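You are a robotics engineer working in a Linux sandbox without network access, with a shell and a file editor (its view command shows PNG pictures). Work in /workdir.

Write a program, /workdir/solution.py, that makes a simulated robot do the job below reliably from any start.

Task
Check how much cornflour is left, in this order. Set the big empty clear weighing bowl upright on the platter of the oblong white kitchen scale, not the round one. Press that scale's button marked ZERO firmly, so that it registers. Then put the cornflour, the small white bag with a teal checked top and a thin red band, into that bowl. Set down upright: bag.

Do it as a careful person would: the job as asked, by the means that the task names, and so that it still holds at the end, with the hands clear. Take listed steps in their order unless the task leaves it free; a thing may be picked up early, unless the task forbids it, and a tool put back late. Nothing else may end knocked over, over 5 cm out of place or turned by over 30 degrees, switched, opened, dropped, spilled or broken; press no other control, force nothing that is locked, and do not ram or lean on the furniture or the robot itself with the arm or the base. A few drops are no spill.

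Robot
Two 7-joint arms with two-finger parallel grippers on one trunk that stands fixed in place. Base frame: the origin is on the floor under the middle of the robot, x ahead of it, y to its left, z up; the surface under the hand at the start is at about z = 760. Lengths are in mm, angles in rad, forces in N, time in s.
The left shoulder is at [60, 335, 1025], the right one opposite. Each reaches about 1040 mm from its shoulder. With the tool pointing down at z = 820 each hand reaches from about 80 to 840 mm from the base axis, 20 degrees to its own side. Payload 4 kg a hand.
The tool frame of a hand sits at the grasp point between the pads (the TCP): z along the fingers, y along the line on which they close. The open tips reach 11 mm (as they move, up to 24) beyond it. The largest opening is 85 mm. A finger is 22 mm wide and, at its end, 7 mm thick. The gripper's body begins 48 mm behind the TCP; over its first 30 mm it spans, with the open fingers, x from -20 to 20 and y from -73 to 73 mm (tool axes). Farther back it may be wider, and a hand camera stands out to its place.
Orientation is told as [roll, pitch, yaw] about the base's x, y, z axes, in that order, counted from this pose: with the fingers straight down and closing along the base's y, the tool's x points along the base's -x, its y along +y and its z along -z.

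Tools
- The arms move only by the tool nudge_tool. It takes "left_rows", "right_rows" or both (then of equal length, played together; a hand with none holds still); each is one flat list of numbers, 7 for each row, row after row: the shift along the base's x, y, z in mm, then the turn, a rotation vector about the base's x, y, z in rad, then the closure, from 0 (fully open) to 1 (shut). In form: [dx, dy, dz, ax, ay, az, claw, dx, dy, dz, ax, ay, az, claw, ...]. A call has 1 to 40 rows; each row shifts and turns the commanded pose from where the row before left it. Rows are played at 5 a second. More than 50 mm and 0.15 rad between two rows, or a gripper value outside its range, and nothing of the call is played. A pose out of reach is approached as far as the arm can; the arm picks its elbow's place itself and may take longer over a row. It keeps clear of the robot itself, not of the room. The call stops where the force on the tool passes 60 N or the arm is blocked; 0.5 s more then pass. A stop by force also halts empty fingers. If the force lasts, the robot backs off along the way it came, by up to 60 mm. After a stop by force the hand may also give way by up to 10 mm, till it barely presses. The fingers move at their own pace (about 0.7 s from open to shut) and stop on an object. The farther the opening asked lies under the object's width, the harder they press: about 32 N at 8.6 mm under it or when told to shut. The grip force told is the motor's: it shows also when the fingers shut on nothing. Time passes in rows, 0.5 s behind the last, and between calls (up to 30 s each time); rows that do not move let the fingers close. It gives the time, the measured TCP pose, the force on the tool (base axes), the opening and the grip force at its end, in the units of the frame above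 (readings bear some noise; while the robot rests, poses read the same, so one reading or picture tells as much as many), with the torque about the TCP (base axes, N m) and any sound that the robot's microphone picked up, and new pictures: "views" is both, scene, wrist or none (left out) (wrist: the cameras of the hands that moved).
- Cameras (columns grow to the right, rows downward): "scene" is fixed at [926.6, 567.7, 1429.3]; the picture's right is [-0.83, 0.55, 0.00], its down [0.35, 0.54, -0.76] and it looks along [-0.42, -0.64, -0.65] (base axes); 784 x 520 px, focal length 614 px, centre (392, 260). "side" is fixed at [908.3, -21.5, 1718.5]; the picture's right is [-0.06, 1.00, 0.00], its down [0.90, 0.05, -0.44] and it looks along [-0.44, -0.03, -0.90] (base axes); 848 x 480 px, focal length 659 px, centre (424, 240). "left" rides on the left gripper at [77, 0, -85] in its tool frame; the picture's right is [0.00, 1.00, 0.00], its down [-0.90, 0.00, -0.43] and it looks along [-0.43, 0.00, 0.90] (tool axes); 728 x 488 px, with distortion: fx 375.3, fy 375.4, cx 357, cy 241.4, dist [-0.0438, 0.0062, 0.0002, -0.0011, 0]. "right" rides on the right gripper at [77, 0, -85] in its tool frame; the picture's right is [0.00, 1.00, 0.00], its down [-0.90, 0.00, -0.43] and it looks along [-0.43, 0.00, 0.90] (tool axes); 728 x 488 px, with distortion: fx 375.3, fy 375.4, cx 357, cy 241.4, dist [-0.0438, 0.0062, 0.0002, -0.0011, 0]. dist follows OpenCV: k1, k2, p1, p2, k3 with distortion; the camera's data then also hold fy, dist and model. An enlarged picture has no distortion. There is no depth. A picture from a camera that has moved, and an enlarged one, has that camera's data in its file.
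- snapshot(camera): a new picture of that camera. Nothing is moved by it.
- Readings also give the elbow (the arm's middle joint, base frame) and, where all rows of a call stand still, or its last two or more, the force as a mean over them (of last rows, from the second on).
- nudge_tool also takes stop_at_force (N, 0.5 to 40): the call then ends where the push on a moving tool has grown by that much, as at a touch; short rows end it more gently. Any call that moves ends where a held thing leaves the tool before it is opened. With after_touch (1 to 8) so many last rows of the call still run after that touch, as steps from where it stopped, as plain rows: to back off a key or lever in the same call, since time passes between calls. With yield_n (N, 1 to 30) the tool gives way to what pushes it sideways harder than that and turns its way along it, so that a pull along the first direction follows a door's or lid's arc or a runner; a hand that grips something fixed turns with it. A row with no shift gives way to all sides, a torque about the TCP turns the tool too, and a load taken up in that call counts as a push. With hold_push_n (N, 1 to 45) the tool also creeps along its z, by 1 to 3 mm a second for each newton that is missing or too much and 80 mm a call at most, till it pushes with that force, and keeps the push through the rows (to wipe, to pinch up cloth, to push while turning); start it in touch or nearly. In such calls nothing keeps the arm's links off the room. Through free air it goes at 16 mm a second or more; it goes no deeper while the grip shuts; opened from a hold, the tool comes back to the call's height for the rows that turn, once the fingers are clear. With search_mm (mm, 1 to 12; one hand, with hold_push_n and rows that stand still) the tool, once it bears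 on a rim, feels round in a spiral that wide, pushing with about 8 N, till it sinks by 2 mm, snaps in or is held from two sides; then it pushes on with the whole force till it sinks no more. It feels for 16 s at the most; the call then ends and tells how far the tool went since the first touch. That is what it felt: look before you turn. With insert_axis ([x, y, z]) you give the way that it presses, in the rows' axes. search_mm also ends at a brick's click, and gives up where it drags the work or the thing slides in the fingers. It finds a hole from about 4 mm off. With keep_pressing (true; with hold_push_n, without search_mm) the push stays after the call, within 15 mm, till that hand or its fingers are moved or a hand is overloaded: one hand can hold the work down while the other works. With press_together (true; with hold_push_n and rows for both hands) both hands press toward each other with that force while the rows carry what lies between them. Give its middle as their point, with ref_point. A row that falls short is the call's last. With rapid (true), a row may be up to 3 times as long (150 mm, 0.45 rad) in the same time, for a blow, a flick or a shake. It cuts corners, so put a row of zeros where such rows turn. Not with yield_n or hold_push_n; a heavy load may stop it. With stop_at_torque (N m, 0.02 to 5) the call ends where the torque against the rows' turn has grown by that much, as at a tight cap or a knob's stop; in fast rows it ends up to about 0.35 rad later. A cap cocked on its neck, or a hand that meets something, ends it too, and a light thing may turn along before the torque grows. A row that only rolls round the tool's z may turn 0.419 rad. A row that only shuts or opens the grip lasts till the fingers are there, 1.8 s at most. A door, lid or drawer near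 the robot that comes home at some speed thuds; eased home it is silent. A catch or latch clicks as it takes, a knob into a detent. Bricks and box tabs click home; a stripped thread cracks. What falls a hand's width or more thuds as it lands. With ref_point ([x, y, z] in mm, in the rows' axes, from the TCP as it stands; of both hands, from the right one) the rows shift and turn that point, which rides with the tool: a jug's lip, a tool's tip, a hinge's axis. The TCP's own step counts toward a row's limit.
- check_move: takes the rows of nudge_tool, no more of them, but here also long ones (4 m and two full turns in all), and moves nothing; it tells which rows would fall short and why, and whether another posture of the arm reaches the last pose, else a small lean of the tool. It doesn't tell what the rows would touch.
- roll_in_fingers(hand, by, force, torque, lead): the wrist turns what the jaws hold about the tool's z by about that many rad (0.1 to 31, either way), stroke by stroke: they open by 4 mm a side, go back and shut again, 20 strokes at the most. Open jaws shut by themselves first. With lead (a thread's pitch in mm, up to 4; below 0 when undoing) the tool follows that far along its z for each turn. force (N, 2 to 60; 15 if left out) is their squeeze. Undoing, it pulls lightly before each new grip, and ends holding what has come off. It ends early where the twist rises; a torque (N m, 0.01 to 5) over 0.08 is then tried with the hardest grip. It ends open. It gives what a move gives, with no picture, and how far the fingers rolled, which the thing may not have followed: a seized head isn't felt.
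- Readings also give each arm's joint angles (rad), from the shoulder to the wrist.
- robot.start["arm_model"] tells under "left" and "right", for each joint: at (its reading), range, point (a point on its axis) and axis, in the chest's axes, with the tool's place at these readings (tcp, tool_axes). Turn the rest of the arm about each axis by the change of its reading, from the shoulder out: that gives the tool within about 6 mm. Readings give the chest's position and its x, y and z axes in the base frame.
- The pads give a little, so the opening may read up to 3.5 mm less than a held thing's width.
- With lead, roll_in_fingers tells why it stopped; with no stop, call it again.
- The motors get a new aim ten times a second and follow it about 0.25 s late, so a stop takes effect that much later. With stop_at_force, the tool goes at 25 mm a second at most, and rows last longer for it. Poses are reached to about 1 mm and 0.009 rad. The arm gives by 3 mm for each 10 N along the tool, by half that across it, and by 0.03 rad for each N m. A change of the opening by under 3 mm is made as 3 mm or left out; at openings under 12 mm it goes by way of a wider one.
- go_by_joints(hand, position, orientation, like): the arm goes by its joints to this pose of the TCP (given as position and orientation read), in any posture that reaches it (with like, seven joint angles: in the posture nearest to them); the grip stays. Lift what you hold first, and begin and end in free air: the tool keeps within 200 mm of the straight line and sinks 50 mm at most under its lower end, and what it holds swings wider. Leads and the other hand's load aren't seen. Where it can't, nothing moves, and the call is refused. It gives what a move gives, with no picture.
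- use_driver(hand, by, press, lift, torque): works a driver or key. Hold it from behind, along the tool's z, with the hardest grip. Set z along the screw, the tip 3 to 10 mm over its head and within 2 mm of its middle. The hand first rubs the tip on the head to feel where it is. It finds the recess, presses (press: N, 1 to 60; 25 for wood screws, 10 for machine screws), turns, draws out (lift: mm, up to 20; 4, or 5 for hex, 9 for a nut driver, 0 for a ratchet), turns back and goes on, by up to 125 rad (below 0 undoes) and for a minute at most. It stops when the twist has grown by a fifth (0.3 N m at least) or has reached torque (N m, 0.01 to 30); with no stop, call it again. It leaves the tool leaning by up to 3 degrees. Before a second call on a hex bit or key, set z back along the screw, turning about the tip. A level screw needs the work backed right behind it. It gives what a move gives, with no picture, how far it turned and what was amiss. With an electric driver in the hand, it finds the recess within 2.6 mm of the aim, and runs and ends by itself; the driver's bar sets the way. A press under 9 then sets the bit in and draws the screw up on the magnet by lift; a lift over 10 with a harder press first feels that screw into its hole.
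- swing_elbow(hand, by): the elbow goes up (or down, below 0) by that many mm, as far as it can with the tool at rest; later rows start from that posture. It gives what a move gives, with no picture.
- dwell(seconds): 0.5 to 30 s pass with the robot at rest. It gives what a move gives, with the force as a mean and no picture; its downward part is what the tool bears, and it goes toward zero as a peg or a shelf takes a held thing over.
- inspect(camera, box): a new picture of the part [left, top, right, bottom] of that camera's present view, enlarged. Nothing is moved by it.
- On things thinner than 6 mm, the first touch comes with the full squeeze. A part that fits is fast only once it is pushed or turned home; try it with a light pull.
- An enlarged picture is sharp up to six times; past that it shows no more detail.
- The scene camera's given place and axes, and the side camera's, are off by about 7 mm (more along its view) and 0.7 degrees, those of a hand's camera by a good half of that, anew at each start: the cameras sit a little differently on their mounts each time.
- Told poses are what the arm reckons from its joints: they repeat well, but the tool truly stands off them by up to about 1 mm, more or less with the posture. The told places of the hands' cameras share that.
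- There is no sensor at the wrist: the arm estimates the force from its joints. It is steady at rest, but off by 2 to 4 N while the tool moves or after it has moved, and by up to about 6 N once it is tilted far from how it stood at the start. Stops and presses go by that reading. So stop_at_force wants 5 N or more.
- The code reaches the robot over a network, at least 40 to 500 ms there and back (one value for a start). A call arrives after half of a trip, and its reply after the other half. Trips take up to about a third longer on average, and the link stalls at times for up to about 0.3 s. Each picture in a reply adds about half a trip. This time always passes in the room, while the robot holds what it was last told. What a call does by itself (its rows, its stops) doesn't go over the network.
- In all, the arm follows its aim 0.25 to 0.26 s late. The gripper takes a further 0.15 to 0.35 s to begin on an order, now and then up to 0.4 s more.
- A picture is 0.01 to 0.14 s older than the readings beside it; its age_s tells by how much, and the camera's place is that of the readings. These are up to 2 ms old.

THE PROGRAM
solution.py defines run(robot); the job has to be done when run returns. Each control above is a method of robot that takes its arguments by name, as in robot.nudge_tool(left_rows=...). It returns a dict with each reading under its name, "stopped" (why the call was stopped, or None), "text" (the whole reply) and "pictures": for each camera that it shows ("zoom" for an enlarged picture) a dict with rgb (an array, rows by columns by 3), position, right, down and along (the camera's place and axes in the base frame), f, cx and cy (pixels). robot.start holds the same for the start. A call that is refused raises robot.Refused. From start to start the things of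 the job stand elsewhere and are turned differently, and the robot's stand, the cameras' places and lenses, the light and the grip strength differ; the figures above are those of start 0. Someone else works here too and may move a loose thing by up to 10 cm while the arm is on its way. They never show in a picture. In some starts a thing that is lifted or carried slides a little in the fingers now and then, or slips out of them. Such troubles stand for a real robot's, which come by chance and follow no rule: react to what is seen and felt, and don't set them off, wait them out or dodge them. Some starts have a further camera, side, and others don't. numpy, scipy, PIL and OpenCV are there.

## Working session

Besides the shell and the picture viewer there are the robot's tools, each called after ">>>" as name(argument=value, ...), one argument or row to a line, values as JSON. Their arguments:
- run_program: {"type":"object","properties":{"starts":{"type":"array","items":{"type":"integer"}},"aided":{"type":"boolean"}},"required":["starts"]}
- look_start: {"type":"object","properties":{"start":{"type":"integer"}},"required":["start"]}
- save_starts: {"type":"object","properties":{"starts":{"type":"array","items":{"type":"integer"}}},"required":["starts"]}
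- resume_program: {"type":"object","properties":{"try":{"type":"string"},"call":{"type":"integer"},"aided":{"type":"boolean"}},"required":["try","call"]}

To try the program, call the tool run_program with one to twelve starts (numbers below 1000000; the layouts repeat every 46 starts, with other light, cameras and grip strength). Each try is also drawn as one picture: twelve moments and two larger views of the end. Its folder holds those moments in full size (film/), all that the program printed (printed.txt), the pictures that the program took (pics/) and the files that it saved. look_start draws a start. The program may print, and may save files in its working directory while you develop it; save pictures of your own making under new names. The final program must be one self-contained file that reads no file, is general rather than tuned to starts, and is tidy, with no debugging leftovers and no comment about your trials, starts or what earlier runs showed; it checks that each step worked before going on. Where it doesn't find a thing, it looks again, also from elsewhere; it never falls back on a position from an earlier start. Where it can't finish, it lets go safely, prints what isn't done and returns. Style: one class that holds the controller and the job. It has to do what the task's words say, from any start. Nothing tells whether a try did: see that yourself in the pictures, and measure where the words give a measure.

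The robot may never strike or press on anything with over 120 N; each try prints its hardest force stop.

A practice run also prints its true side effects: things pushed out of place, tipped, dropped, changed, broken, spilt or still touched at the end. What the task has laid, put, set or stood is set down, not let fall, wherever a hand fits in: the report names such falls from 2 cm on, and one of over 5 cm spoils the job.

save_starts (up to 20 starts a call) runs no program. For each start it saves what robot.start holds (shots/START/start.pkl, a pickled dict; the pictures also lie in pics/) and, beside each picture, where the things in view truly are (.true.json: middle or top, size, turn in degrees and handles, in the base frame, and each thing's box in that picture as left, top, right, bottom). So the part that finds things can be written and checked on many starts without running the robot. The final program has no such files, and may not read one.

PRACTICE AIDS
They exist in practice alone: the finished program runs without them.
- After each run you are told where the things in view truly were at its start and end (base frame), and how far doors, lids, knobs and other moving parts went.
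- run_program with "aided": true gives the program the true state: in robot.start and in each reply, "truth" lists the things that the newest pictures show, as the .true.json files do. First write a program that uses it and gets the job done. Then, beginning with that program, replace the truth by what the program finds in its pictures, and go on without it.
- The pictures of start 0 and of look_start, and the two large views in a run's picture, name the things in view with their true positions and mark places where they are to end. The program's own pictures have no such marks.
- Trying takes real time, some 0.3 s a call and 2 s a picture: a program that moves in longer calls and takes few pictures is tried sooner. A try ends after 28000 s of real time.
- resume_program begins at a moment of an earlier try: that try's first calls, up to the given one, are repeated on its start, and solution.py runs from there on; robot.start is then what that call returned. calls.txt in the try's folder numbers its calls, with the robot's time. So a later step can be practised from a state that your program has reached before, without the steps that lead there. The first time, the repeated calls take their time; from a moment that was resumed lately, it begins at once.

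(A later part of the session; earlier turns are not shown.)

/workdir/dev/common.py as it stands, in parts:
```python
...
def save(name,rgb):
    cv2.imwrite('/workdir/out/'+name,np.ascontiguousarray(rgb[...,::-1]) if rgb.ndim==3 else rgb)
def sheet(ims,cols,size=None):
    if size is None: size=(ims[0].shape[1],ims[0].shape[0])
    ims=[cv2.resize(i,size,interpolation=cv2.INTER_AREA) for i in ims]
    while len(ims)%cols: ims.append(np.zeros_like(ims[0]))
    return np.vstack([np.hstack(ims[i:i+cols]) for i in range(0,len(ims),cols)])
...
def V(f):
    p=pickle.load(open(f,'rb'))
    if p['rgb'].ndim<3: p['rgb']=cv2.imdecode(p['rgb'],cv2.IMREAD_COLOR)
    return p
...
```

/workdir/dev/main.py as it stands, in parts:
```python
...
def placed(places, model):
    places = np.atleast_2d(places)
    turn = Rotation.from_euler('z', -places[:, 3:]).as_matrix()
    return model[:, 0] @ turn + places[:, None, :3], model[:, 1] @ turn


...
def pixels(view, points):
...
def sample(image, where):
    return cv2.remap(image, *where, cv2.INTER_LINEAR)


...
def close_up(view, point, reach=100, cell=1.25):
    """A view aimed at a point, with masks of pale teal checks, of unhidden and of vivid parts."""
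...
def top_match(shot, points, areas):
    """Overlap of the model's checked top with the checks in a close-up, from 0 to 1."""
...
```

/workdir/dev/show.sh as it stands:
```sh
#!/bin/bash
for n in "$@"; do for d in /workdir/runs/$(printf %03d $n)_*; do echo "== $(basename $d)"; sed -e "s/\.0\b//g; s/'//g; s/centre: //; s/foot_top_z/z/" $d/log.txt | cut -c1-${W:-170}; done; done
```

```bash
cd /workdir; cat dev/t6.py; echo; cat dev/base2.py; ls runs | tail -40; df -h /workdir | tail -1
```

```text
from data import *
import main as m, time
def bag_true(T):
    t=T['cornflour bag']
    return np.r_[t['centre'][:2],760,rad(t['yaw'])]
ims=[];A=[]
for s in starts():
    V_=SV(s);t=bag_true(truth(s));line=f'{s}';A.append(np.r_[t[:2],bowl_true(truth(s))[:2]])
    for c,v in V_.items():
        for P,q in m.fit_bag(v,760):
            e=m.gap(P,t)
            if e<70:line+=f' {c[:2]}{q*100:.0f}'
            elif q>.5:
                line+=f' [{c[:2]}X{q*100:.0f}]';cam=close_up(v,P[:3]+[0,0,90],100);sh=m.close_up(v,P[:3]+[0,0,90]);im=cam['rgb'].copy();cv2.drawContours(im,cv2.findContours(np.uint8(sh['checks']>.5),0,1)[0],-1,(255,0,0),1);cv2.putText(im,f'{q:.2f} {P[0]:.0f},{P[1]:.0f}',(2,14),0,.5,(255,255,0),1);ims.append((q,im))
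    print(line,end=' |')
print(np.min(A,0),np.max(A,0),len(ims))
ims.sort(key=lambda a:-a[0]);save('a.png',sheet([i for q,i in ims[:48]] or [np.zeros((160,160,3),np.uint8)],12))

import numpy as np, cv2, pickle, json
from scipy.spatial.transform import Rotation as Rot
rad=np.radians
SH={'left':np.array([60,335,1025.]),'right':np.array([60,-335,1025.])}
def frame(p): return Rot.from_euler('ZXY',[p[3],p[4],-p[5]]).as_matrix()@np.diag([1.,-1,-1])
def unit(a): return np.array([np.cos(a),np.sin(a),0.])
def wrap(a): return (a+np.pi)%(2*np.pi)-np.pi
def P(xyz,h,roll=0,pitch=0): return np.r_[xyz,h,roll,pitch].astype(float)
def back(p,d):
    q=p.copy();q[:3]-=d*frame(p)[:,2];return q
def up(p,d):
    q=p.copy();q[2]+=d;return q
class H:
    def __init__(s,robot):
        s.r=robot;s.last=robot.start;s.claw={'left':0,'right':0}
    def pose(s,h):
        p=np.array(s.last[h+'_position']);R=Rot.from_euler('xyz',s.last[h+'_orientation']).as_matrix()@np.diag([-1.,1,-1])
        a,r,t=Rot.from_matrix(R@np.diag([1.,-1,-1])).as_euler('ZXY')
        w=p-309.5*R[:,2]-SH[h];g=np.arctan2(w[1],w[0])+(-1 if h=='left' else 1)*s.last[h+'_joint angles'][6]
        return np.r_[p,g+wrap(a-g),r,-t]
    def rows(s,h,ws,step,ast):
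        a=s.pose(h);out=[]
        for b in ws:
            n=int(max(1,np.ceil(np.linalg.norm(b[:3]-a[:3])/step),np.ceil(np.abs(b[3:]-a[3:]).sum()/ast)))
            ps=np.linspace(a,b,n+1)
            for u,v in zip(ps,ps[1:]): out.append([*(v[:3]-u[:3]),*Rot.from_matrix(frame(v)@frame(u).T).as_rotvec(),s.claw[h]])
            a=b
        return np.array(out)
    def check(s,h,*ws):
        return s.r.check_move(**{h+'_rows':s.rows(h,ws,200,.6).ravel().tolist()})['text']
    def go(s,h,*ws,claw=None,step=40,ast=.14,**kw):
        if claw is not None:s.claw[h]=claw
        r=s.rows(h,ws,step,ast)
        for i in range(0,len(r),40):
            s.last=s.r.nudge_tool(**{h+'_rows':r[i:i+40].ravel().tolist()},**kw)
            if s.last['stopped']:print('STOP',s.last['stopped']);break
        s.tell(h,ws[-1])
    def tell(s,h,w):
        e=s.pose(h)-w;L=s.last
        print(h[0],np.round(w[:3]),'err',np.round(e[:3],1),np.round(np.degrees(e[3:]),1),'F',L[h+'_contact_force'],'T',L[h+'_torque'],'w',L[h+'_grip_width'],L[h+'_finger_force'],'q',np.round(L[h+'_joint angles'],1),'t',L['time'])
    def grip(s,h,c):
        s.claw[h]=c;s.last=s.r.nudge_tool(**{h+'_rows':[0,0,0,0,0,0,c]*2});s.tell(h,s.pose(h))
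    def snap(s,c,name=None,box=None):
        r=s.r.snapshot(camera=c) if box is None else s.r.inspect(camera=c,box=[int(b) for b in box])
        p=list(r['pictures'].values())[0];p['truth']=r.get('truth')
        if name:pickle.dump(p,open(name+'.pkl','wb'))
        return p
    def zoom(s,hand,name,c,r):
        p=s.snap(hand,name);u=proj(p,c)[0];k=r*p['f']/((c-p['position'])@p['along'])
        return s.snap(hand,name+'z',[max(0,u[0]-k),max(0,u[1]-k),min(p['rgb'].shape[1],u[0]+k),min(p['rgb'].shape[0],u[1]+k)])
    def true(s,n,cam='side'):
        t=[t for t in s.snap(cam)['truth'] if t['name']==n]
        t=t[0] if t else None
        print('TRUE',{k:v for k,v in t.items() if k not in('box','size')} if t else (n,None));return t
def thing(r,n):
    return [t for t in r['truth'] if t['name']==n][0]
def proj(p,X):
    d=np.atleast_2d(X)-p['position'];z=d@p['along'];x=d@p['right']/z;y=d@p['down']/z
    if p.get('dist') is not None:
        k1,k2,p1,p2,k3=p['dist'];r2=x*x+y*y;k=1+k1*r2+k2*r2*r2
        x,y=x*k+2*p1*x*y+p2*(r2+2*x*x),y*k+p1*(r2+2*y*y)+2*p2*x*y
    return np.stack([p['cx']+p['f']*x,p['cy']+p.get('fy',p['f'])*y],1)
004_start0
005_start0
006_start0
007_start0
008_start0
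009_start12
009_start22
009_start30
010_start1
010_start16
010_start19
010_start2
010_start24
010_start3
010_start30
010_start34
010_start4
010_start6
011_start100
011_start101
011_start102
/dev/vda        252G  2.4G   79G   3% /
```

>>> run_program(
  starts=[103,104,105,106,107,108,109,110,111,112,113,114],
)

```text
start 103: the program ran to its end; ended at 127 s after 62 calls; force stops 0; side effects: none; picture: runs/012_start103/film.png
truly, at the start (base frame, mm): weighing bowl middle [547.0, 116.0, 793.0], turned -77.0 degrees; scale platter top [665.0, -286.0, 800.0], turned -135.0 degrees; scale zero button middle [639.0, -184.0, 787.0], slid to -0.0 (shut 0.0, open 2.0); cornflour bag middle [730.0, 367.0, 822.0], turned -179.0 degrees; scale bowl top [547.0, 116.0, 764.0], turned -77.0 degrees; kitchen scale middle [672.0, -253.0, 780.0], turned 171.0 degrees; scale power button middle [726.0, -198.0, 787.0], slid to -0.0 (shut 0.0, open 2.0); spatula middle [786.0, -110.0, 766.0], turned -48.0 degrees; round scale tare button middle [720.0, -375.0, 782.0], slid to -0.0 (shut 0.0, open 2.0); round scale power button middle [746.0, -374.0, 782.0], slid to -0.0 (shut 0.0, open 2.0); dough piece middle [857.0, -115.0, 771.0]; dough piece middle [863.0, -80.0, 773.0]; dough piece middle [872.0, -153.0, 770.0]; dough piece middle [867.0, -60.0, 772.0]; work tray middle [868.0, -63.0, 774.0], turned -131.0 degrees; dough piece middle [881.0, -104.0, 772.0]
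truly, at the end (base frame, mm): weighing bowl middle [666.0, -286.0, 833.0], turned -165.0 degrees; scale platter top [665.0, -286.0, 800.0], turned -135.0 degrees; scale zero button middle [639.0, -184.0, 787.0], slid to -0.0 (shut 0.0, open 2.0); cornflour bag middle [666.0, -294.0, 866.0]; scale bowl top [666.0, -286.0, 804.0], turned -165.0 degrees
truly, parts that move: scale zero button slides from 0 (shut) to 2 (open) mm: -0 at the start, -0 to 1.5 on the way, -0 at the end; scale power button slides from 0 (shut) to 2 (open) mm: -0 at the start, -0 to -0 on the way, -0 at the end; round scale tare button slides from 0 (shut) to 2 (open) mm: -0 at the start, -0 to -0 on the way, -0 at the end; round scale power button slides from 0 (shut) to 2 (open) mm: -0 at the start, -0 to -0 on the way, -0 at the end
Done: the cornflour stands in the bowl on the zeroed scale.

start 104: the program ran to its end; ended at 118 s after 54 calls; force stops 0; side effects: none; picture: runs/012_start104/film.png
truly, at the start (base frame, mm): weighing bowl middle [292.0, 339.0, 793.0], turned 35.0 degrees; scale platter top [672.0, 218.0, 800.0], turned -90.0 degrees; scale zero button middle [582.0, 272.0, 787.0], slid to -0.0 (shut 0.0, open 2.0); cornflour bag middle [381.0, 768.0, 822.0], turned 133.0 degrees; scale bowl top [292.0, 339.0, 764.0], turned 35.0 degrees; dough ball middle [582.0, 694.0, 773.0]; dough piece middle [651.0, 579.0, 770.0]; dough piece middle [655.0, 520.0, 772.0]; work tray middle [658.0, 519.0, 774.0], turned -86.0 degrees; dough piece middle [666.0, 503.0, 773.0]; dough ball middle [624.0, 697.0, 774.0]; dough ball middle [564.0, 748.0, 773.0]; spatula middle [634.0, 428.0, 766.0], turned -3.0 degrees; dough ball middle [611.0,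 745.0, 774.0]; dough piece middle [687.0, 475.0, 771.0]; dough piece middle [697.0, 500.0, 772.0]
truly, at the end (base frame, mm): weighing bowl middle [674.0, 215.0, 833.0], turned 58.0 degrees; scale platter top [672.0, 218.0, 800.0], turned -90.0 degrees; scale zero button middle [582.0, 272.0, 787.0], slid to -0.0 (shut 0.0, open 2.0); cornflour bag middle [667.0, 210.0, 866.0]; scale bowl top [674.0, 215.0, 804.0], turned 58.0 degrees; dough ball middle [582.0, 694.0, 773.0]; dough ball middle [564.0, 748.0, 773.0]; dough ball middle [624.0, 697.0, 774.0]; dough ball middle [611.0, 745.0, 774.0]; dough piece middle [651.0, 579.0, 770.0]; dough piece middle [655.0, 520.0, 772.0]; work tray middle [658.0, 519.0, 774.0], turned -86.0 degrees
truly, parts that move: scale zero button slides from 0 (shut) to 2 (open) mm: -0 at the start, -0 to 1.5 on the way, -0 at the end; scale power button slides from 0 (shut) to 2 (open) mm: -0 at the start, -0 to -0 on the way, -0 at the end; round scale tare button slides from 0 (shut) to 2 (open) mm: -0 at the start, -0 to -0 on the way, -0 at the end; round scale power button slides from 0 (shut) to 2 (open) mm: -0 at the start, -0 to -0 on the way, -0 at the end
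Done: the cornflour stands in the bowl on the zeroed scale.

start 105: the program ran to its end; ended at 117 s after 56 calls; force stops 0; side effects: none; picture: runs/012_start105/film.png
truly, at the start (base frame, mm): weighing bowl middle [564.0, 118.0, 793.0], turned 1.0 degrees; scale platter top [665.0, -286.0, 800.0], turned -135.0 degrees; scale zero button middle [639.0, -184.0, 787.0], slid to -0.0 (shut 0.0, open 2.0); cornflour bag middle [854.0, 327.0, 822.0], turned -35.0 degrees; scale bowl top [564.0, 118.0, 764.0], turned 1.0 degrees; kitchen scale middle [672.0, -253.0, 780.0], turned 171.0 degrees; scale power button middle [726.0, -198.0, 787.0], slid to -0.0 (shut 0.0, open 2.0)
truly, at the end (base frame, mm): weighing bowl middle [669.0, -287.0, 833.0], turned 16.0 degrees; scale platter top [665.0, -286.0, 800.0], turned -135.0 degrees; scale zero button middle [639.0, -184.0, 787.0], slid to -0.0 (shut 0.0, open 2.0); cornflour bag middle [668.0, -279.0, 866.0]; scale bowl top [669.0, -287.0, 804.0], turned 16.0 degrees
truly, parts that move: scale zero button slides from 0 (shut) to 2 (open) mm: -0 at the start, -0 to 1.5 on the way, -0 at the end; scale power button slides from 0 (shut) to 2 (open) mm: -0 at the start, -0 to -0 on the way, -0 at the end; round scale tare button slides from 0 (shut) to 2 (open) mm: -0 at the start, -0 to -0 on the way, -0 at the end; round scale power button slides from 0 (shut) to 2 (open) mm: -0 at the start, -0 to -0 on the way, -0 at the end
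Done: the cornflour stands in the bowl on the zeroed scale.

start 106: the program ran to its end; ended at 111 s after 56 calls; force stops 0; side effects: none; picture: runs/012_start106/film.png
truly, at the start (base frame, mm): weighing bowl middle [561.0, 121.0, 793.0], turned -144.0 degrees; scale platter top [665.0, -286.0, 800.0], turned -135.0 degrees; scale zero button middle [639.0, -184.0, 787.0], slid to -0.0 (shut 0.0, open 2.0); cornflour bag middle [882.0, 449.0, 822.0], turned -149.0 degrees; scale bowl top [561.0, 121.0, 764.0], turned -144.0 degrees; kitchen scale middle [672.0, -253.0, 780.0], turned 171.0 degrees; scale power button middle [726.0, -198.0, 787.0], slid to -0.0 (shut 0.0, open 2.0); spatula middle [786.0, -110.0, 766.0], turned -48.0 degrees; flour bowl middle [735.0, -463.0, 816.0], turned -130.0 degrees; round scale middle [734.0, -441.0, 774.0], turned -179.0 degrees; dough piece middle [857.0, -115.0, 771.0]; dough piece middle [872.0, -153.0, 770.0]; dough piece middle [863.0, -80.0, 773.0]
truly, at the end (base frame, mm): weighing bowl middle [666.0, -288.0, 833.0], turned -164.0 degrees; scale platter top [665.0, -286.0, 800.0], turned -135.0 degrees; scale zero button middle [639.0, -184.0, 787.0], slid to -0.0 (shut 0.0, open 2.0); cornflour bag middle [659.0, -299.0, 866.0]; scale bowl top [666.0, -288.0, 804.0], turned -164.0 degrees
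truly, parts that move: scale zero button slides from 0 (shut) to 2 (open) mm: -0 at the start, -0 to 1.5 on the way, -0 at the end; scale power button slides from 0 (shut) to 2 (open) mm: -0 at the start, -0 to -0 on the way, -0 at the end; round scale tare button slides from 0 (shut) to 2 (open) mm: -0 at the start, -0 to -0 on the way, -0 at the end; round scale power button slides from 0 (shut) to 2 (open) mm: -0 at the start, -0 to -0 on the way, -0 at the end
Done: the cornflour stands in the bowl on the zeroed scale.

start 107: the program ran to its end; ended at 135 s after 68 calls; force stops 0; side effects: none; picture: runs/012_start107/film.png
truly, at the start (base frame, mm): weighing bowl middle [510.0, 53.0, 793.0], turned -126.0 degrees; scale platter top [700.0, -321.0, 800.0], turned -135.0 degrees; scale zero button middle [675.0, -220.0, 787.0], slid to -0.0 (shut 0.0, open 2.0); cornflour bag middle [785.0, 259.0, 822.0], turned 98.0 degrees; scale bowl top [510.0, 53.0, 764.0], turned -126.0 degrees; kitchen scale middle [707.0, -288.0, 780.0], turned 171.0 degrees; scale power button middle [761.0, -233.0, 787.0], slid to -0.0 (shut 0.0, open 2.0); round scale tare button middle [756.0, -410.0, 782.0], slid to -0.0 (shut 0.0, open 2.0); round scale power button middle [782.0, -410.0, 782.0], slid to -0.0 (shut 0.0, open 2.0); flour bowl middle [770.0, -498.0, 816.0], turned -130.0 degrees; round scale middle [770.0, -476.0, 774.0], turned -179.0 degrees
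truly, at the end (base frame, mm): weighing bowl middle [700.0, -323.0, 833.0], turned -164.0 degrees; scale platter top [700.0, -321.0, 800.0], turned -135.0 degrees; scale zero button middle [675.0, -220.0, 787.0], slid to -0.0 (shut 0.0, open 2.0); cornflour bag middle [699.0, -327.0, 866.0]; scale bowl top [700.0, -323.0, 804.0], turned -164.0 degrees
truly, parts that move: scale zero button slides from 0 (shut) to 2 (open) mm: -0 at the start, -0 to 1.5 on the way, -0 at the end; scale power button slides from 0 (shut) to 2 (open) mm: -0 at the start, -0 to -0 on the way, -0 at the end; round scale tare button slides from 0 (shut) to 2 (open) mm: -0 at the start, -0 to -0 on the way, -0 at the end; round scale power button slides from 0 (shut) to 2 (open) mm: -0 at the start, -0 to -0 on the way, -0 at the end
Done: the cornflour stands in the bowl on the zeroed scale.

start 108: the program ran to its end; ended at 141 s after 71 calls; force stops 0; side effects: none; picture: runs/012_start108/film.png
truly, at the start (base frame, mm): weighing bowl middle [423.0, -92.0, 793.0], turned -179.0 degrees; scale platter top [772.0, -332.0, 800.0], turned -90.0 degrees; scale zero button middle [682.0, -279.0, 787.0], slid to -0.0 (shut 0.0, open 2.0); cornflour bag middle [383.0, 320.0, 822.0], turned -10.0 degrees; scale bowl top [423.0, -92.0, 764.0], turned -179.0 degrees; dough ball middle [682.0, 144.0, 773.0]; dough ball middle [664.0, 197.0, 773.0]; scale power button middle [754.0, -227.0, 787.0], slid to -0.0 (shut 0.0, open 2.0); dough ball middle [724.0, 147.0, 774.0]; kitchen scale middle [754.0, -304.0, 780.0], turned -144.0 degrees; dough ball middle [712.0, 194.0, 774.0]
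truly, at the end (base frame, mm): weighing bowl middle [772.0, -335.0, 833.0], turned -120.0 degrees; scale platter top [772.0, -332.0, 800.0], turned -90.0 degrees; scale zero button middle [682.0, -279.0, 787.0], slid to -0.0 (shut 0.0, open 2.0); cornflour bag middle [790.0, -331.0, 866.0]; scale bowl top [772.0, -335.0, 804.0], turned -120.0 degrees
truly, parts that move: scale zero button slides from 0 (shut) to 2 (open) mm: -0 at the start, -0 to 1.5 on the way, -0 at the end; scale power button slides from 0 (shut) to 2 (open) mm: -0 at the start, -0 to -0 on the way, -0 at the end; round scale tare button slides from 0 (shut) to 2 (open) mm: -0 at the start, -0 to -0 on the way, -0 at the end; round scale power button slides from 0 (shut) to 2 (open) mm: -0 at the start, -0 to -0 on the way, -0 at the end
Done: the cornflour stands in the bowl on the zeroed scale.

start 109: the program ran to its end; ended at 118 s after 56 calls; force stops 0; side effects: none; picture: runs/012_start109/film.png
truly, at the start (base frame, mm): weighing bowl middle [605.0, 132.0, 793.0], turned -34.0 degrees; scale platter top [700.0, -321.0, 800.0], turned -135.0 degrees; scale zero button middle [675.0, -220.0, 787.0], slid to -0.0 (shut 0.0, open 2.0); cornflour bag middle [890.0, 467.0, 822.0], turned -110.0 degrees; scale bowl top [605.0, 132.0, 764.0], turned -34.0 degrees; kitchen scale middle [707.0, -288.0, 780.0], turned 171.0 degrees; scale power button middle [761.0, -233.0, 787.0], slid to -0.0 (shut 0.0, open 2.0); round scale tare button middle [756.0, -410.0, 782.0], slid to -0.0 (shut 0.0, open 2.0); round scale power button middle [782.0, -410.0, 782.0], slid to -0.0 (shut 0.0, open 2.0); spatula middle [821.0, -146.0, 766.0], turned -48.0 degrees
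truly, at the end (base frame, mm): weighing bowl middle [700.0, -321.0, 833.0], turned -165.0 degrees; scale platter top [700.0, -321.0, 800.0], turned -135.0 degrees; scale zero button middle [675.0, -220.0, 787.0], slid to -0.0 (shut 0.0, open 2.0); cornflour bag middle [700.0, -326.0, 866.0]; scale bowl top [700.0, -321.0, 804.0], turned -165.0 degrees
truly, parts that move: scale zero button slides from 0 (shut) to 2 (open) mm: -0 at the start, -0 to 1.5 on the way, -0 at the end; scale power button slides from 0 (shut) to 2 (open) mm: -0 at the start, -0 to -0 on the way, -0 at the end; round scale tare button slides from 0 (shut) to 2 (open) mm: -0 at the start, -0 to -0 on the way, -0 at the end; round scale power button slides from 0 (shut) to 2 (open) mm: -0 at the start, -0 to -0 on the way, -0 at the end
Done: the cornflour stands in the bowl on the zeroed scale.

start 110: the program ran to its end; ended at 115 s after 56 calls; force stops 0; side effects: none; picture: runs/012_start110/film.png
truly, at the start (base frame, mm): weighing bowl middle [474.0, 57.0, 793.0], turned 123.0 degrees; scale platter top [665.0, -286.0, 800.0], turned -135.0 degrees; scale zero button middle [639.0, -184.0, 787.0], slid to -0.0 (shut 0.0, open 2.0); cornflour bag middle [839.0, 278.0, 822.0], turned -115.0 degrees; scale bowl top [474.0, 57.0, 764.0], turned 123.0 degrees; kitchen scale middle [672.0, -253.0, 780.0], turned 171.0 degrees; scale power button middle [726.0, -198.0, 787.0], slid to -0.0 (shut 0.0, open 2.0); spatula middle [786.0, -110.0, 766.0], turned -48.0 degrees; flour bowl middle [735.0, -463.0, 816.0], turned -130.0 degrees; round scale middle [734.0, -441.0, 774.0], turned -179.0 degrees; dough piece middle [857.0, -115.0, 771.0]; dough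 piece middle [872.0, -153.0, 770.0]; dough piece middle [863.0, -80.0, 773.0]
truly, at the end (base frame, mm): weighing bowl middle [667.0, -284.0, 833.0], turned -165.0 degrees; scale platter top [665.0, -286.0, 800.0], turned -135.0 degrees; scale zero button middle [639.0, -184.0, 787.0], slid to -0.0 (shut 0.0, open 2.0); cornflour bag middle [663.0, -292.0, 866.0]; scale bowl top [667.0, -284.0, 804.0], turned -165.0 degrees
truly, parts that move: scale zero button slides from 0 (shut) to 2 (open) mm: -0 at the start, -0 to 1.5 on the way, -0 at the end; scale power button slides from 0 (shut) to 2 (open) mm: -0 at the start, -0 to -0 on the way, -0 at the end; round scale tare button slides from 0 (shut) to 2 (open) mm: -0 at the start, -0 to -0 on the way, -0 at the end; round scale power button slides from 0 (shut) to 2 (open) mm: -0 at the start, -0 to -0 on the way, -0 at the end
Done: the cornflour stands in the bowl on the zeroed scale.

start 111: the program ran to its end; ended at 131 s after 56 calls; force stops 0; side effects: none; picture: runs/012_start111/film.png
truly, at the start (base frame, mm): weighing bowl middle [523.0, 33.0, 793.0], turned 79.0 degrees; scale platter top [700.0, -321.0, 800.0], turned -135.0 degrees; scale zero button middle [675.0, -220.0, 787.0], slid to -0.0 (shut 0.0, open 2.0); cornflour bag middle [906.0, 274.0, 822.0], turned -107.0 degrees; scale bowl top [523.0, 33.0, 764.0], turned 79.0 degrees
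truly, at the end (base frame, mm): weighing bowl middle [700.0, -322.0, 833.0], turned 16.0 degrees; scale platter top [700.0, -321.0, 800.0], turned -135.0 degrees; scale zero button middle [675.0, -220.0, 787.0], slid to -0.0 (shut 0.0, open 2.0); cornflour bag middle [697.0, -328.0, 866.0]; scale bowl top [700.0, -322.0, 804.0], turned 16.0 degrees
truly, parts that move: scale zero button slides from 0 (shut) to 2 (open) mm: -0 at the start, -0 to 1.5 on the way, -0 at the end; scale power button slides from 0 (shut) to 2 (open) mm: -0 at the start, -0 to -0 on the way, -0 at the end; round scale tare button slides from 0 (shut) to 2 (open) mm: -0 at the start, -0 to -0 on the way, -0 at the end; round scale power button slides from 0 (shut) to 2 (open) mm: -0 at the start, -0 to -0 on the way, -0 at the end
Done: the cornflour stands in the bowl on the zeroed scale.

start 112: the program ran to its end; ended at 128 s after 54 calls; force stops 0; side effects: none; picture: runs/012_start112/film.png
truly, at the start (base frame, mm): weighing bowl middle [333.0, 328.0, 793.0], turned -9.0 degrees; scale platter top [672.0, 218.0, 800.0], turned -90.0 degrees; scale zero button middle [582.0, 271.0, 787.0], slid to -0.0 (shut 0.0, open 2.0); cornflour bag middle [322.0, 706.0, 822.0], turned -121.0 degrees; scale bowl top [333.0, 328.0, 764.0], turned -9.0 degrees; dough ball middle [582.0, 694.0, 773.0]; dough ball middle [564.0, 747.0, 773.0]; dough piece middle [651.0, 579.0, 770.0]; dough piece middle [655.0, 520.0, 772.0]; work tray middle [658.0, 519.0, 774.0], turned -86.0 degrees; dough ball middle [624.0, 697.0, 774.0]; dough piece middle [667.0, 503.0, 773.0]; kitchen scale middle [654.0, 246.0, 780.0], turned -144.0 degrees; spatula middle [634.0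, 428.0, 766.0], turned -3.0 degrees; dough piece middle [687.0, 474.0, 771.0]; dough piece middle [697.0, 500.0, 772.0]
truly, at the end (base frame, mm): weighing bowl middle [671.0, 220.0, 833.0], turned 59.0 degrees; scale platter top [672.0, 218.0, 800.0], turned -90.0 degrees; scale zero button middle [583.0, 271.0, 787.0], slid to -0.0 (shut 0.0, open 2.0); cornflour bag middle [675.0, 222.0, 866.0]; scale bowl top [671.0, 220.0, 804.0], turned 59.0 degrees; dough ball middle [582.0, 694.0, 773.0]; dough ball middle [564.0, 747.0, 773.0]; dough ball middle [624.0, 697.0, 774.0]; dough piece middle [651.0, 579.0, 770.0]; dough piece middle [655.0, 520.0, 772.0]; work tray middle [658.0, 519.0, 774.0], turned -86.0 degrees; dough piece middle [667.0, 503.0, 773.0]
truly, parts that move: scale zero button slides from 0 (shut) to 2 (open) mm: -0 at the start, -0 to 1.5 on the way, -0 at the end; scale power button slides from 0 (shut) to 2 (open) mm: -0 at the start, -0 to -0 on the way, -0 at the end; round scale tare button slides from 0 (shut) to 2 (open) mm: -0 at the start, -0 to -0 on the way, -0 at the end; round scale power button slides from 0 (shut) to 2 (open) mm: -0 at the start, -0 to -0 on the way, -0 at the end
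Done: the cornflour stands in the bowl on the zeroed scale.

start 113: the program ran to its end; ended at 103 s after 52 calls; force stops 0; side effects: none; picture: runs/012_start113/film.png
truly, at the start (base frame, mm): weighing bowl middle [301.0, 487.0, 793.0], turned 68.0 degrees; scale platter top [672.0, 218.0, 800.0], turned -90.0 degrees; scale zero button middle [582.0, 271.0, 787.0], slid to -0.0 (shut 0.0, open 2.0); cornflour bag middle [301.0, 848.0, 822.0], turned 104.0 degrees; scale bowl top [301.0, 487.0, 764.0], turned 68.0 degrees; dough piece middle [651.0, 579.0, 770.0]; dough ball middle [582.0, 694.0, 773.0]; dough piece middle [655.0, 520.0, 772.0]; work tray middle [658.0, 519.0, 774.0], turned -86.0 degrees; dough piece middle [667.0, 503.0, 773.0]; dough ball middle [624.0, 697.0, 774.0]; dough ball middle [564.0, 747.0, 773.0]; dough piece middle [687.0, 474.0, 771.0]; dough piece middle [697.0, 500.0, 772.0]; spatula middle [634.0, 428.0, 766.0], turned -3.0 degrees; dough ball middle [612.0, 744.0, 774.0]
truly, at the end (base frame, mm): weighing bowl middle [669.0, 214.0, 833.0], turned 58.0 degrees; scale platter top [672.0, 218.0, 800.0], turned -90.0 degrees; scale zero button middle [583.0, 271.0, 787.0], slid to -0.0 (shut 0.0, open 2.0); cornflour bag middle [662.0, 211.0, 866.0]; scale bowl top [669.0, 214.0, 804.0], turned 58.0 degrees; dough ball middle [582.0, 694.0, 773.0]; dough ball middle [564.0, 747.0, 773.0]; dough ball middle [624.0, 697.0, 774.0]; dough piece middle [651.0, 579.0, 770.0]; dough ball middle [612.0, 744.0, 774.0]; dough piece middle [655.0, 520.0, 772.0]; work tray middle [658.0, 519.0, 774.0], turned -86.0 degrees
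truly, parts that move: scale zero button slides from 0 (shut) to 2 (open) mm: -0 at the start, -0 to 1.5 on the way, -0 at the end; scale power button slides from 0 (shut) to 2 (open) mm: -0 at the start, -0 to -0 on the way, -0 at the end; round scale tare button slides from 0 (shut) to 2 (open) mm: -0 at the start, -0 to -0 on the way, -0 at the end; round scale power button slides from 0 (shut) to 2 (open) mm: -0 at the start, -0 to -0 on the way, -0 at the end
Done: the cornflour stands in the bowl on the zeroed scale.

start 114: the program ran to its end; ended at 124 s after 72 calls; force stops 0; side effects: none; picture: runs/012_start114/film.png
truly, at the start (base frame, mm): weighing bowl middle [563.0, 122.0, 793.0], turned -170.0 degrees; scale platter top [665.0, -286.0, 800.0], turned -135.0 degrees; scale zero button middle [639.0, -184.0, 787.0], slid to -0.0 (shut 0.0, open 2.0); cornflour bag middle [964.0, 434.0, 822.0], turned -103.0 degrees; scale bowl top [563.0, 122.0, 764.0], turned -170.0 degrees; kitchen scale middle [672.0, -253.0, 780.0], turned 171.0 degrees; scale power button middle [726.0, -198.0, 787.0], slid to -0.0 (shut 0.0, open 2.0)
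truly, at the end (base frame, mm): weighing bowl middle [666.0, -285.0, 833.0], turned -165.0 degrees; scale platter top [665.0, -286.0, 800.0], turned -135.0 degrees; scale zero button middle [639.0, -184.0, 787.0], slid to -0.0 (shut 0.0, open 2.0); cornflour bag middle [674.0, -304.0, 866.0]; scale bowl top [666.0, -285.0, 804.0], turned -165.0 degrees
truly, parts that move: scale zero button slides from 0 (shut) to 2 (open) mm: -0 at the start, -0 to 1.5 on the way, -0 at the end; scale power button slides from 0 (shut) to 2 (open) mm: -0 at the start, -0 to -0 on the way, -0 at the end; round scale tare button slides from 0 (shut) to 2 (open) mm: -0 at the start, -0 to -0 on the way, -0 at the end; round scale power button slides from 0 (shut) to 2 (open) mm: -0 at the start, -0 to -0 on the way, -0 at the end
Done: the cornflour stands in the bowl on the zeroed scale.
```

```bash
cd /workdir; for d in runs/012_*; do echo "== $d"; grep -E "NOT SEEN|GONE|SHORT|HEARD|grip .* (1.0|0.87) " $d/log.txt | cut -c1-140; done; bash dev/show.sh 12 | awk '/== 012_start108/,/== 012_start109/'
```

```text
== runs/012_start103
  43  close_in GONE
  53   sight NOT SEEN bowl
  55  grip right 1.0 w 3.5 f 29.7
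  67   move SHORT right [1,0,4,0,0,0] stopped in row 10 (right hand): the force on the tool change
  84  move HEARD click F [-3.4, 1.1, 10.7] SHORT right [0,1,6,0,0,0] None
  86  move SHORT right [-1,-1,-5,0,0,0] None
 102  grip left 0.87 w 14.3 f 12.9
== runs/012_start104
  52  grip left 1.0 w 3.2 f 31.5
  64   move SHORT left [0,0,5,0,0,0] stopped in row 10 (left hand): the force on the tool changed
  80  move HEARD click F [-1.8, 0.6, 13.8] SHORT left [1,0,6,0,0,0] None
  83  move SHORT left [-1,0,-6,0,0,0] None
  95  grip left 0.87 w 15.1 f 17.3
== runs/012_start105
  41  grip left 1.0 w 3.1 f 31.8
  54   move SHORT left [1,-1,5,0,0,0] stopped in row 10 (left hand): the force on the tool changed
  73  move HEARD click F [-2.5, 0.0, 7.7] SHORT right [0,0,6,0,1,0] None
  75  move SHORT right [-1,0,-6,0,0,-1] None
  93  grip left 0.87 w 14.0 f 12.2
== runs/012_start106
  45  grip right 1.0 w 3.2 f 38.6
  55   move SHORT right [0,0,11,0,0,0] stopped in row 10 (right hand): the force on the tool change
  70  move HEARD click F [-2.8, -1.2, 11.0] SHORT right [0,0,6,0,0,0] None
  72  move SHORT right [-1,-1,-6,0,0,0] None
  88  grip left 0.87 w 13.6 f 15.4
== runs/012_start107
  42   sight NOT SEEN bowl
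  42  close_in GONE
  64   sight NOT SEEN bowl
  66  grip right 1.0 w 3.2 f 17.5
  77   move SHORT right [1,1,11,0,0,0] stopped in row 10 (right hand): the force on the tool change
  91  move HEARD click F [-3.3, -0.1, 11.2] SHORT right [0,0,6,0,0,0] None
  93  move SHORT right [0,0,-6,0,0,0] None
 111  grip left 0.87 w 16.5 f 11.9
== runs/012_start108
  46  close_in GONE
  60  grip right 1.0 w 3.5 f 18.6
  72   move SHORT right [0,-1,4,0,-1,0] stopped in row 10 (right hand): the force on the tool change
  90  move HEARD click F [-2.2, -0.2, 10.5] SHORT right [1,0,6,0,0,1] None
  92  move SHORT right [-1,0,-6,0,0,0] None
 114  grip right 0.87 w 16.8 f 15.8
== runs/012_start109
  47  grip right 1.0 w 3.6 f 39.0
  59   move SHORT right [0,-1,4,0,0,0] stopped in row 9 (right hand): the force on the tool changed
  74  move HEARD click F [-4.7, 3.3, 9.8] SHORT right [0,0,6,0,0,0] None
  76  move SHORT right [-1,0,-6,0,0,0] None
  93  grip left 0.87 w 13.6 f 15.4
== runs/012_start110
  41  grip left 1.0 w 3.3 f 21.4
  52   move SHORT left [0,0,7,0,0,0] stopped in row 10 (left hand): the force on the tool changed
  73  move HEARD click F [-2.9, -1.3, 10.8] SHORT right [0,0,6,0,0,0] None
  75  move SHORT right [-1,0,-5,0,0,0] None
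  92  grip left 0.87 w 15.2 f 14.2
== runs/012_start111
  54  grip right 1.0 w 3.5 f 34.7
  66   move SHORT right [1,1,7,0,0,0] stopped in row 10 (right hand): the force on the tool change
  84  move HEARD click F [-2.4, 2.8, 11.6] SHORT right [0,1,6,0,0,0] None
  86  move SHORT right [0,-2,-5,0,0,0] None
 106  grip left 0.87 w 14.8 f 18.0
== runs/012_start112
  55  grip left 1.0 w 3.5 f 25.1
  68   move SHORT left [1,0,6,0,0,0] stopped in row 10 (left hand): the force on the tool changed
  86  move HEARD click F [-3.9, -0.5, 13.0] SHORT left [0,0,6,0,0,0] None
  88  move SHORT left [-1,1,-6,0,0,0] None
 103  grip left 0.87 w 14.7 f 16.1
 119   move SHORT left [0,0,3,0,0,0] stopped in row 9 (left hand): the force on the tool changed 
== runs/012_start113
  39  grip left 1.0 w 3.3 f 37.2
  50   move SHORT left [1,1,6,0,0,0] stopped in row 10 (left hand): the force on the tool changed
  66  move HEARD click F [-6.1, -1.7, 12.4] SHORT left [0,0,6,0,0,0] None
  68  move SHORT left [0,1,-6,0,0,0] None
  81  grip left 0.87 w 14.4 f 19.3
== runs/012_start114
  38  grip left 1.0 w 3.2 f 32.9
  68  move HEARD click F [-4.1, 0.3, 12.6] SHORT right [1,0,6,0,0,0] None
  70  move SHORT right [-1,0,-6,0,0,0] None
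  80  close_in GONE
  84  close_in GONE
  87  close_in GONE
  90  close_in GONE
  99  grip left 0.87 w 14.8 f 19.9
== 012_start108
     mount ([-2,-2,0],0.79) 0.3s
     mount ([-1,-3,-6],0.75) 0.2s
   0 find scale
  17  look_at ([775,-335,810]) right
       scale right#4 ([771,-335,760,126],0.67) 0.3s
     scale scene#0 ([767,-346,760,126],0.47) 0.2s
     scale side#3 ([779,-332,760,126],0.53) 0.2s
  17 find bag
      bag scene#0 (([375,312,760,346],0.84)) 0.1s
      bag right#1 () 0.1s
      bag left#2 (([381,316,760,352],0.91)) 0.1s
      bag side#3 (([387,320,760,349],0.92)) 0.1s
  26  look_at ([387,320,810]) left
       bag left#5 (([380,321,760,348],0.86),([380,321,760,348],0.86)) 0.2s
  26 find bowl
  32  look_at ([424,-95,810]) left
       bowl left#6 ([426,-89,760,2],0.52) 0.2s
  32 transfer bowl
  44  take_aim (right,[422,-6,810,2,-24,0],0.99,838.00)
        bowl right#7 ([423,-93,760,1],0.54) 0.2s
        bowl right#8 ([432,-166,760,0],0.40) 0.2s
  46  close_in GONE
  49 transfer bowl
  52  take_aim (right,[433,-82,810,0,-24,0],1.04,838.00)
        bowl right#9 ([431,-163,760,0],0.55) 0.2s
        bowl right#10 ([432,-164,760,-2],0.52) 0.2s
        bowl right#11 ([433,-165,760,0],0.29) 0.2s
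  60  grip right 1 w 3.5 f 18.6
       scale right#12 ([773,-333,760,126],0.55) 0.4s
  67  set_down bowl right [701,-290,850,59,-24,0]
  72   move SHORT right [0,-1,4,0,-1,0] stopped in row 10 (right hand): the force on the tool change
  74   grip right 0.6 w 33.9 f 0.1
  76 transfer -> right
      bowl right#13 ([773,-337,800,58],0.52) 0.2s
  76 press_zero
       scale right#14 ([771,-333,760,126],0.64) 0.4s
  90  move HEARD click F [-2.2, -0.2, 10.5] SHORT right [1,0,6,0,0,1] None
  92  move SHORT right [-1,0,-6,0,0,0] None
  92 transfer bag
  92   reaches no right
  92   reaches no right
  92   reaches no right
  92   reaches no right
  92   reaches no right
  92   reaches no right
  92   reaches no right
  92   reaches no right
  92   reaches no right
  92   reaches no right
 104  take_aim (right,[385,323,834,130,0,42],-1.22,890.00)
        bag right#15 (([384,320,760,349],0.89)) 0.1s
        bag right#16 (([382,321,760,348],0.86)) 0.1s
        bag right#17 (([381,320,760,347],0.72),([375,323,760,345],0.70)) 0.2s
 114  grip right 0.87 w 16.8 f 15.8
       bowl right#18 ([749,-238,800,61],0.18) 0.2s
       bowl scene#19 ([774,-336,800,59],0.55) 0.2s
 126  set_down bag right [777,-340,878,60,0,42]
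 133   grip right 0.1 w 76.4 f 0.1
 135 transfer -> right
      bag right#20 (([787,-335,804,260],0.87)) 0.1s
== 012_start109
```

```bash
cd /workdir; bash dev/show.sh 12 | awk '/== 012_start114/,/== 012_start115/' | grep -v "reaches no" | sed -n '/press_zero/,$p';  bash dev/show.sh 12 | awk '/== 012_start107/,/== 012_start108/' | sed -n '/transfer bowl/,/press_zero/p'; for d in runs/012_*; do tail -1 $d/log.txt | cut -c1-140; done
```

```text
  53 press_zero
       scale right#12 ([662,-288,760,81],0.60) 0.3s
  68  move HEARD click F [-4.1, 0.3, 12.6] SHORT right [1,0,6,0,0,0] None
  70  move SHORT right [-1,0,-6,0,0,0] None
  70 transfer bag
  80  take_aim (left,[963,433,832,31,0,48],-0.95,890.00)
        bag left#13 (([968,437,760,73],0.68),([971,444,760,65],0.55)) 0.2s
  80  close_in GONE
  82 transfer bag
  84  take_aim (left,[954,413,851,35,0,48],-1.03,890.00)
        bag left#14 (([962,438,760,257],0.89)) 0.1s
  84  close_in GONE
  85 transfer bag
  87  take_aim (left,[964,434,832,31,0,48],-0.95,890.00)
        bag left#15 (([968,437,760,74],0.73),([968,437,760,73],0.70)) 0.2s
  87  close_in GONE
  88 transfer bag
  90  take_aim (left,[954,412,850,28,0,48],-0.91,890.00)
        bag left#16 (([962,438,760,257],0.82)) 0.1s
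  90  close_in GONE
  91 transfer bag
  92  take_aim (left,[964,434,832,31,0,48],-0.97,890.00)
        bag left#17 (([963,438,760,257],0.91)) 0.1s
        bag left#18 (([963,438,760,257],0.85)) 0.1s
        bag left#19 (([964,439,760,257],0.83)) 0.1s
  99  grip left 0.87 w 14.8 f 19.9
       bowl left#20 ([697,-229,800,166],0.18) 0.2s
       bowl scene#21 ([668,-289,800,13],0.45) 0.2s
 110  set_down bag left [666,-293,876,-24,0,48]
 116   grip left 0.1 w 76.8 f 0
 118 transfer -> left
      bag left#22 (([672,-299,804,175],0.84)) 0.1s
  30 transfer bowl
  39  take_aim (right,[443,105,810,53,-24,0],-0.67,838.00)
        bowl right#7 ([509,55,760,55],0.42) 0.2s
        bowl right#8 ([462,-10,760,58],0.36) 0.2s
  42   sight NOT SEEN bowl
  42  close_in GONE
  44 find bowl
  55  look_at ([466,-11,810]) right
       bowl right#11 ([462,-11,760,59],0.59) 0.2s
  55 transfer bowl
  59  take_aim (right,[391,32,810,59,-24,0],-0.77,838.00)
        bowl right#12 ([462,-8,760,58],0.43) 0.2s
        bowl right#13 ([463,-9,760,58],0.36) 0.2s
        bowl right#14 ([439,-31,760,48],0.17) 0.2s
  64   sight NOT SEEN bowl
  66  grip right 1 w 3.2 f 17.5
       scale right#15 ([701,-320,760,81],0.55) 0.3s
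  73  set_down bowl right [679,-240,850,15,-24,0]
  77   move SHORT right [1,1,11,0,0,0] stopped in row 10 (right hand): the force on the tool change
  78   grip right 0.6 w 34 f 0
  80 transfer -> right
      bowl right#16 ([701,-321,800,17],0.44) 0.2s
  80 press_zero
      bag left#20 (([688,-301,804,322],0.85),([662,-289,804,168],0.83)) 0.2s
      bag left#17 (([670,212,804,73],0.87)) 0.1s
      bag left#18 (([675,-288,804,347],0.81),([691,-315,804,309],0.73)) 0.2s
      bag left#18 (([661,-295,804,170],0.82)) 0.1s
      bag left#23 (([698,-323,804,142],0.83)) 0.1s
      bag right#20 (([787,-335,804,260],0.87)) 0.1s
      bag left#18 (([703,-324,804,145],0.82),([702,-324,804,146],0.80)) 0.2s
      bag left#18 (([664,-286,804,172],0.83),([693,-299,804,331],0.83)) 0.2s
      bag left#18 (([698,-322,804,156],0.83)) 0.1s
      bag left#17 (([670,222,804,250],0.81),([670,222,804,250],0.71)) 0.2s
      bag left#17 (([665,210,804,72],0.84)) 0.1s
      bag left#22 (([672,-299,804,175],0.84)) 0.1s
```

```bash
cd /workdir/dev; cat > t7.py <<'E'
from common import *
import main as m, sys
def show(f,places,at):
    v=V(f);at=np.array(at,float)
    sh=m.close_up(v,at,100,0.6);sh1=m.close_up(v,at)
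    marks=np.arange(-100+.3,100,.6)
    rgb=m.sample(v['rgb'],m.pixels(v,at+marks[:,None]*sh['right']+marks[:,None,None]*sh['down']))
    ck=cv2.resize(sh1['checks'],rgb.shape[1::-1])
    cv2.drawContours(rgb,cv2.findContours(np.uint8(ck>.5),0,1)[0],-1,(255,0,0),1)
    for P,col in zip(places,[(255,255,0),(0,0,255)]):
        P=np.r_[P[:3],np.radians(P[3])];pts,ar=m.placed(P,m.BAG)
        vis=((sh['position']-pts[0])*ar[0]).sum(1)>0
        for x,y in zip(*m.pixels(sh,pts[0][vis])):cv2.circle(rgb,(int(x),int(y)),1,col,-1)
        print(f,P,m.top_match(sh1,pts,ar))
    return rgb
if __name__=='__main__':
    r='/workdir/runs/012_start114/'
    ims=[show(glob.glob(r+f'v{n:03d}*')[0],[[963,438,760,257],[968,437,760,73]],[964,436,850]) for n in(13,14,15,17)]
    ims+=[show(glob.glob(r+f'v{n:03d}*')[0],[],[964,436,850]) for n in(13,14,15,17)]
    save('a.png',sheet(ims,4))
E
python t7.py
```

```text
/workdir/runs/012_start114/v013_left.pkl [963.         438.         760.           4.48549618] [0.44824652]
/workdir/runs/012_start114/v013_left.pkl [968.         437.         760.           1.27409035] [0.56295997]
/workdir/runs/012_start114/v014_left.pkl [963.         438.         760.           4.48549618] [0.88853379]
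/workdir/runs/012_start114/v014_left.pkl [968.         437.         760.           1.27409035] [0.771768]
/workdir/runs/012_start114/v015_left.pkl [963.         438.         760.           4.48549618] [0.72492178]
/workdir/runs/012_start114/v015_left.pkl [968.         437.         760.           1.27409035] [0.76658142]
/workdir/runs/012_start114/v017_left.pkl [963.         438.         760.           4.48549618] [0.90377871]
/workdir/runs/012_start114/v017_left.pkl [968.         437.         760.           1.27409035] [0.76963124]
```

View /workdir/out/a.png

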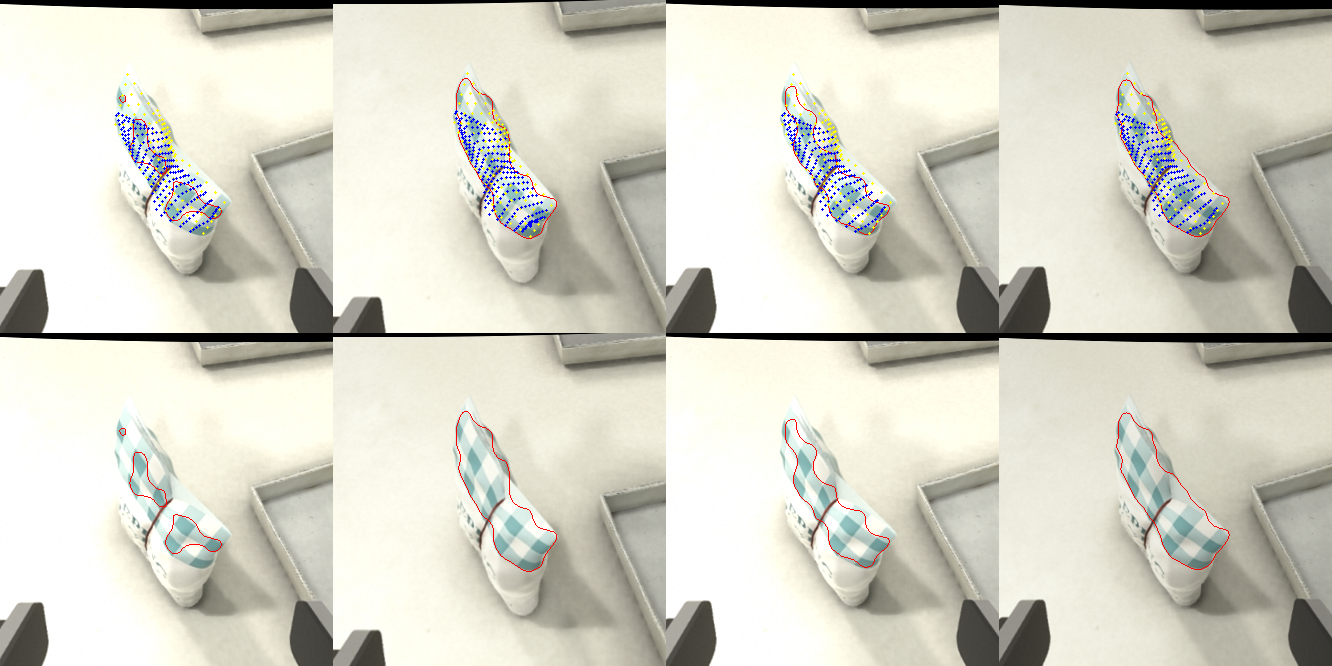

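```bash
cd /workdir/dev; cat > t8.py <<'E'
from common import *
r='/workdir/runs/012_start114/'
ims=[]
for f in sorted(glob.glob(r+'v*left*')):
    v=V(f);g=v['rgb'];print(os.path.basename(f),np.round(g.mean()),np.percentile(g,[50,90]),np.round((g.max(2)>252).mean(),2),v.get('age_s'))
    im=g.copy();cv2.putText(im,os.path.basename(f),(5,30),0,1,(255,0,0),2);ims.append(im)
save('a.png',sheet(ims,4,(364,244)))
A=[]
for f in glob.glob('/workdir/runs/01[12]_*/v*.pkl'):
    g=V(f)['rgb'];A.append((f.split('_')[-1][:-4],(g.max(2)>252).mean(),g.mean()))
for c in('left','right','scene','side'):print(c,np.round(np.percentile([a[1] for a in A if a[0]==c],[50,75,90,97,100]),2),np.round(np.percentile([a[2] for a in A if a[0]==c],[0,10,50,90,100])))
E
python t8.py
```

```text
v002_left.pkl 172.0 [187. 233.] 0.02 0.039
v005_left.pkl 196.0 [214. 255.] 0.25 0.04
v006_left.pkl 181.0 [203. 242.] 0.07 0.042
v007_left.pkl 155.0 [175. 217.] 0.0 0.032
v008_left.pkl 159.0 [178. 207.] 0.0 0.03
v009_left.pkl 173.0 [191. 217.] 0.01 0.038
v010_left.pkl 155.0 [168. 236.] 0.05 0.034
v011_left.pkl 152.0 [170. 239.] 0.03 0.045
v013_left.pkl 207.0 [224. 255.] 0.39 0.047
v014_left.pkl 190.0 [200. 250.] 0.12 0.031
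v015_left.pkl 205.0 [220. 255.] 0.37 0.03
v016_left.pkl 198.0 [212. 255.] 0.25 0.05
v017_left.pkl 180.0 [191. 234.] 0.0 0.052
v018_left.pkl 205.0 [227. 255.] 0.28 0.046
v019_left.pkl 202.0 [223. 254.] 0.17 0.042
v020_left.pkl 144.0 [155. 219.] 0.03 0.026
v022_left.pkl 143.0 [155. 207.] 0.01 0.033
left [0.   0.01 0.1  0.25 0.43] [ 92. 121. 144. 180. 207.]
right [0.   0.   0.01 0.06 0.25] [ 78.  99. 126. 155. 175.]
scene [0.   0.02 0.04 0.05 0.09] [111. 118. 138. 154. 159.]
side [0.   0.   0.01 0.04 0.07] [112. 124. 145. 153. 168.]
```

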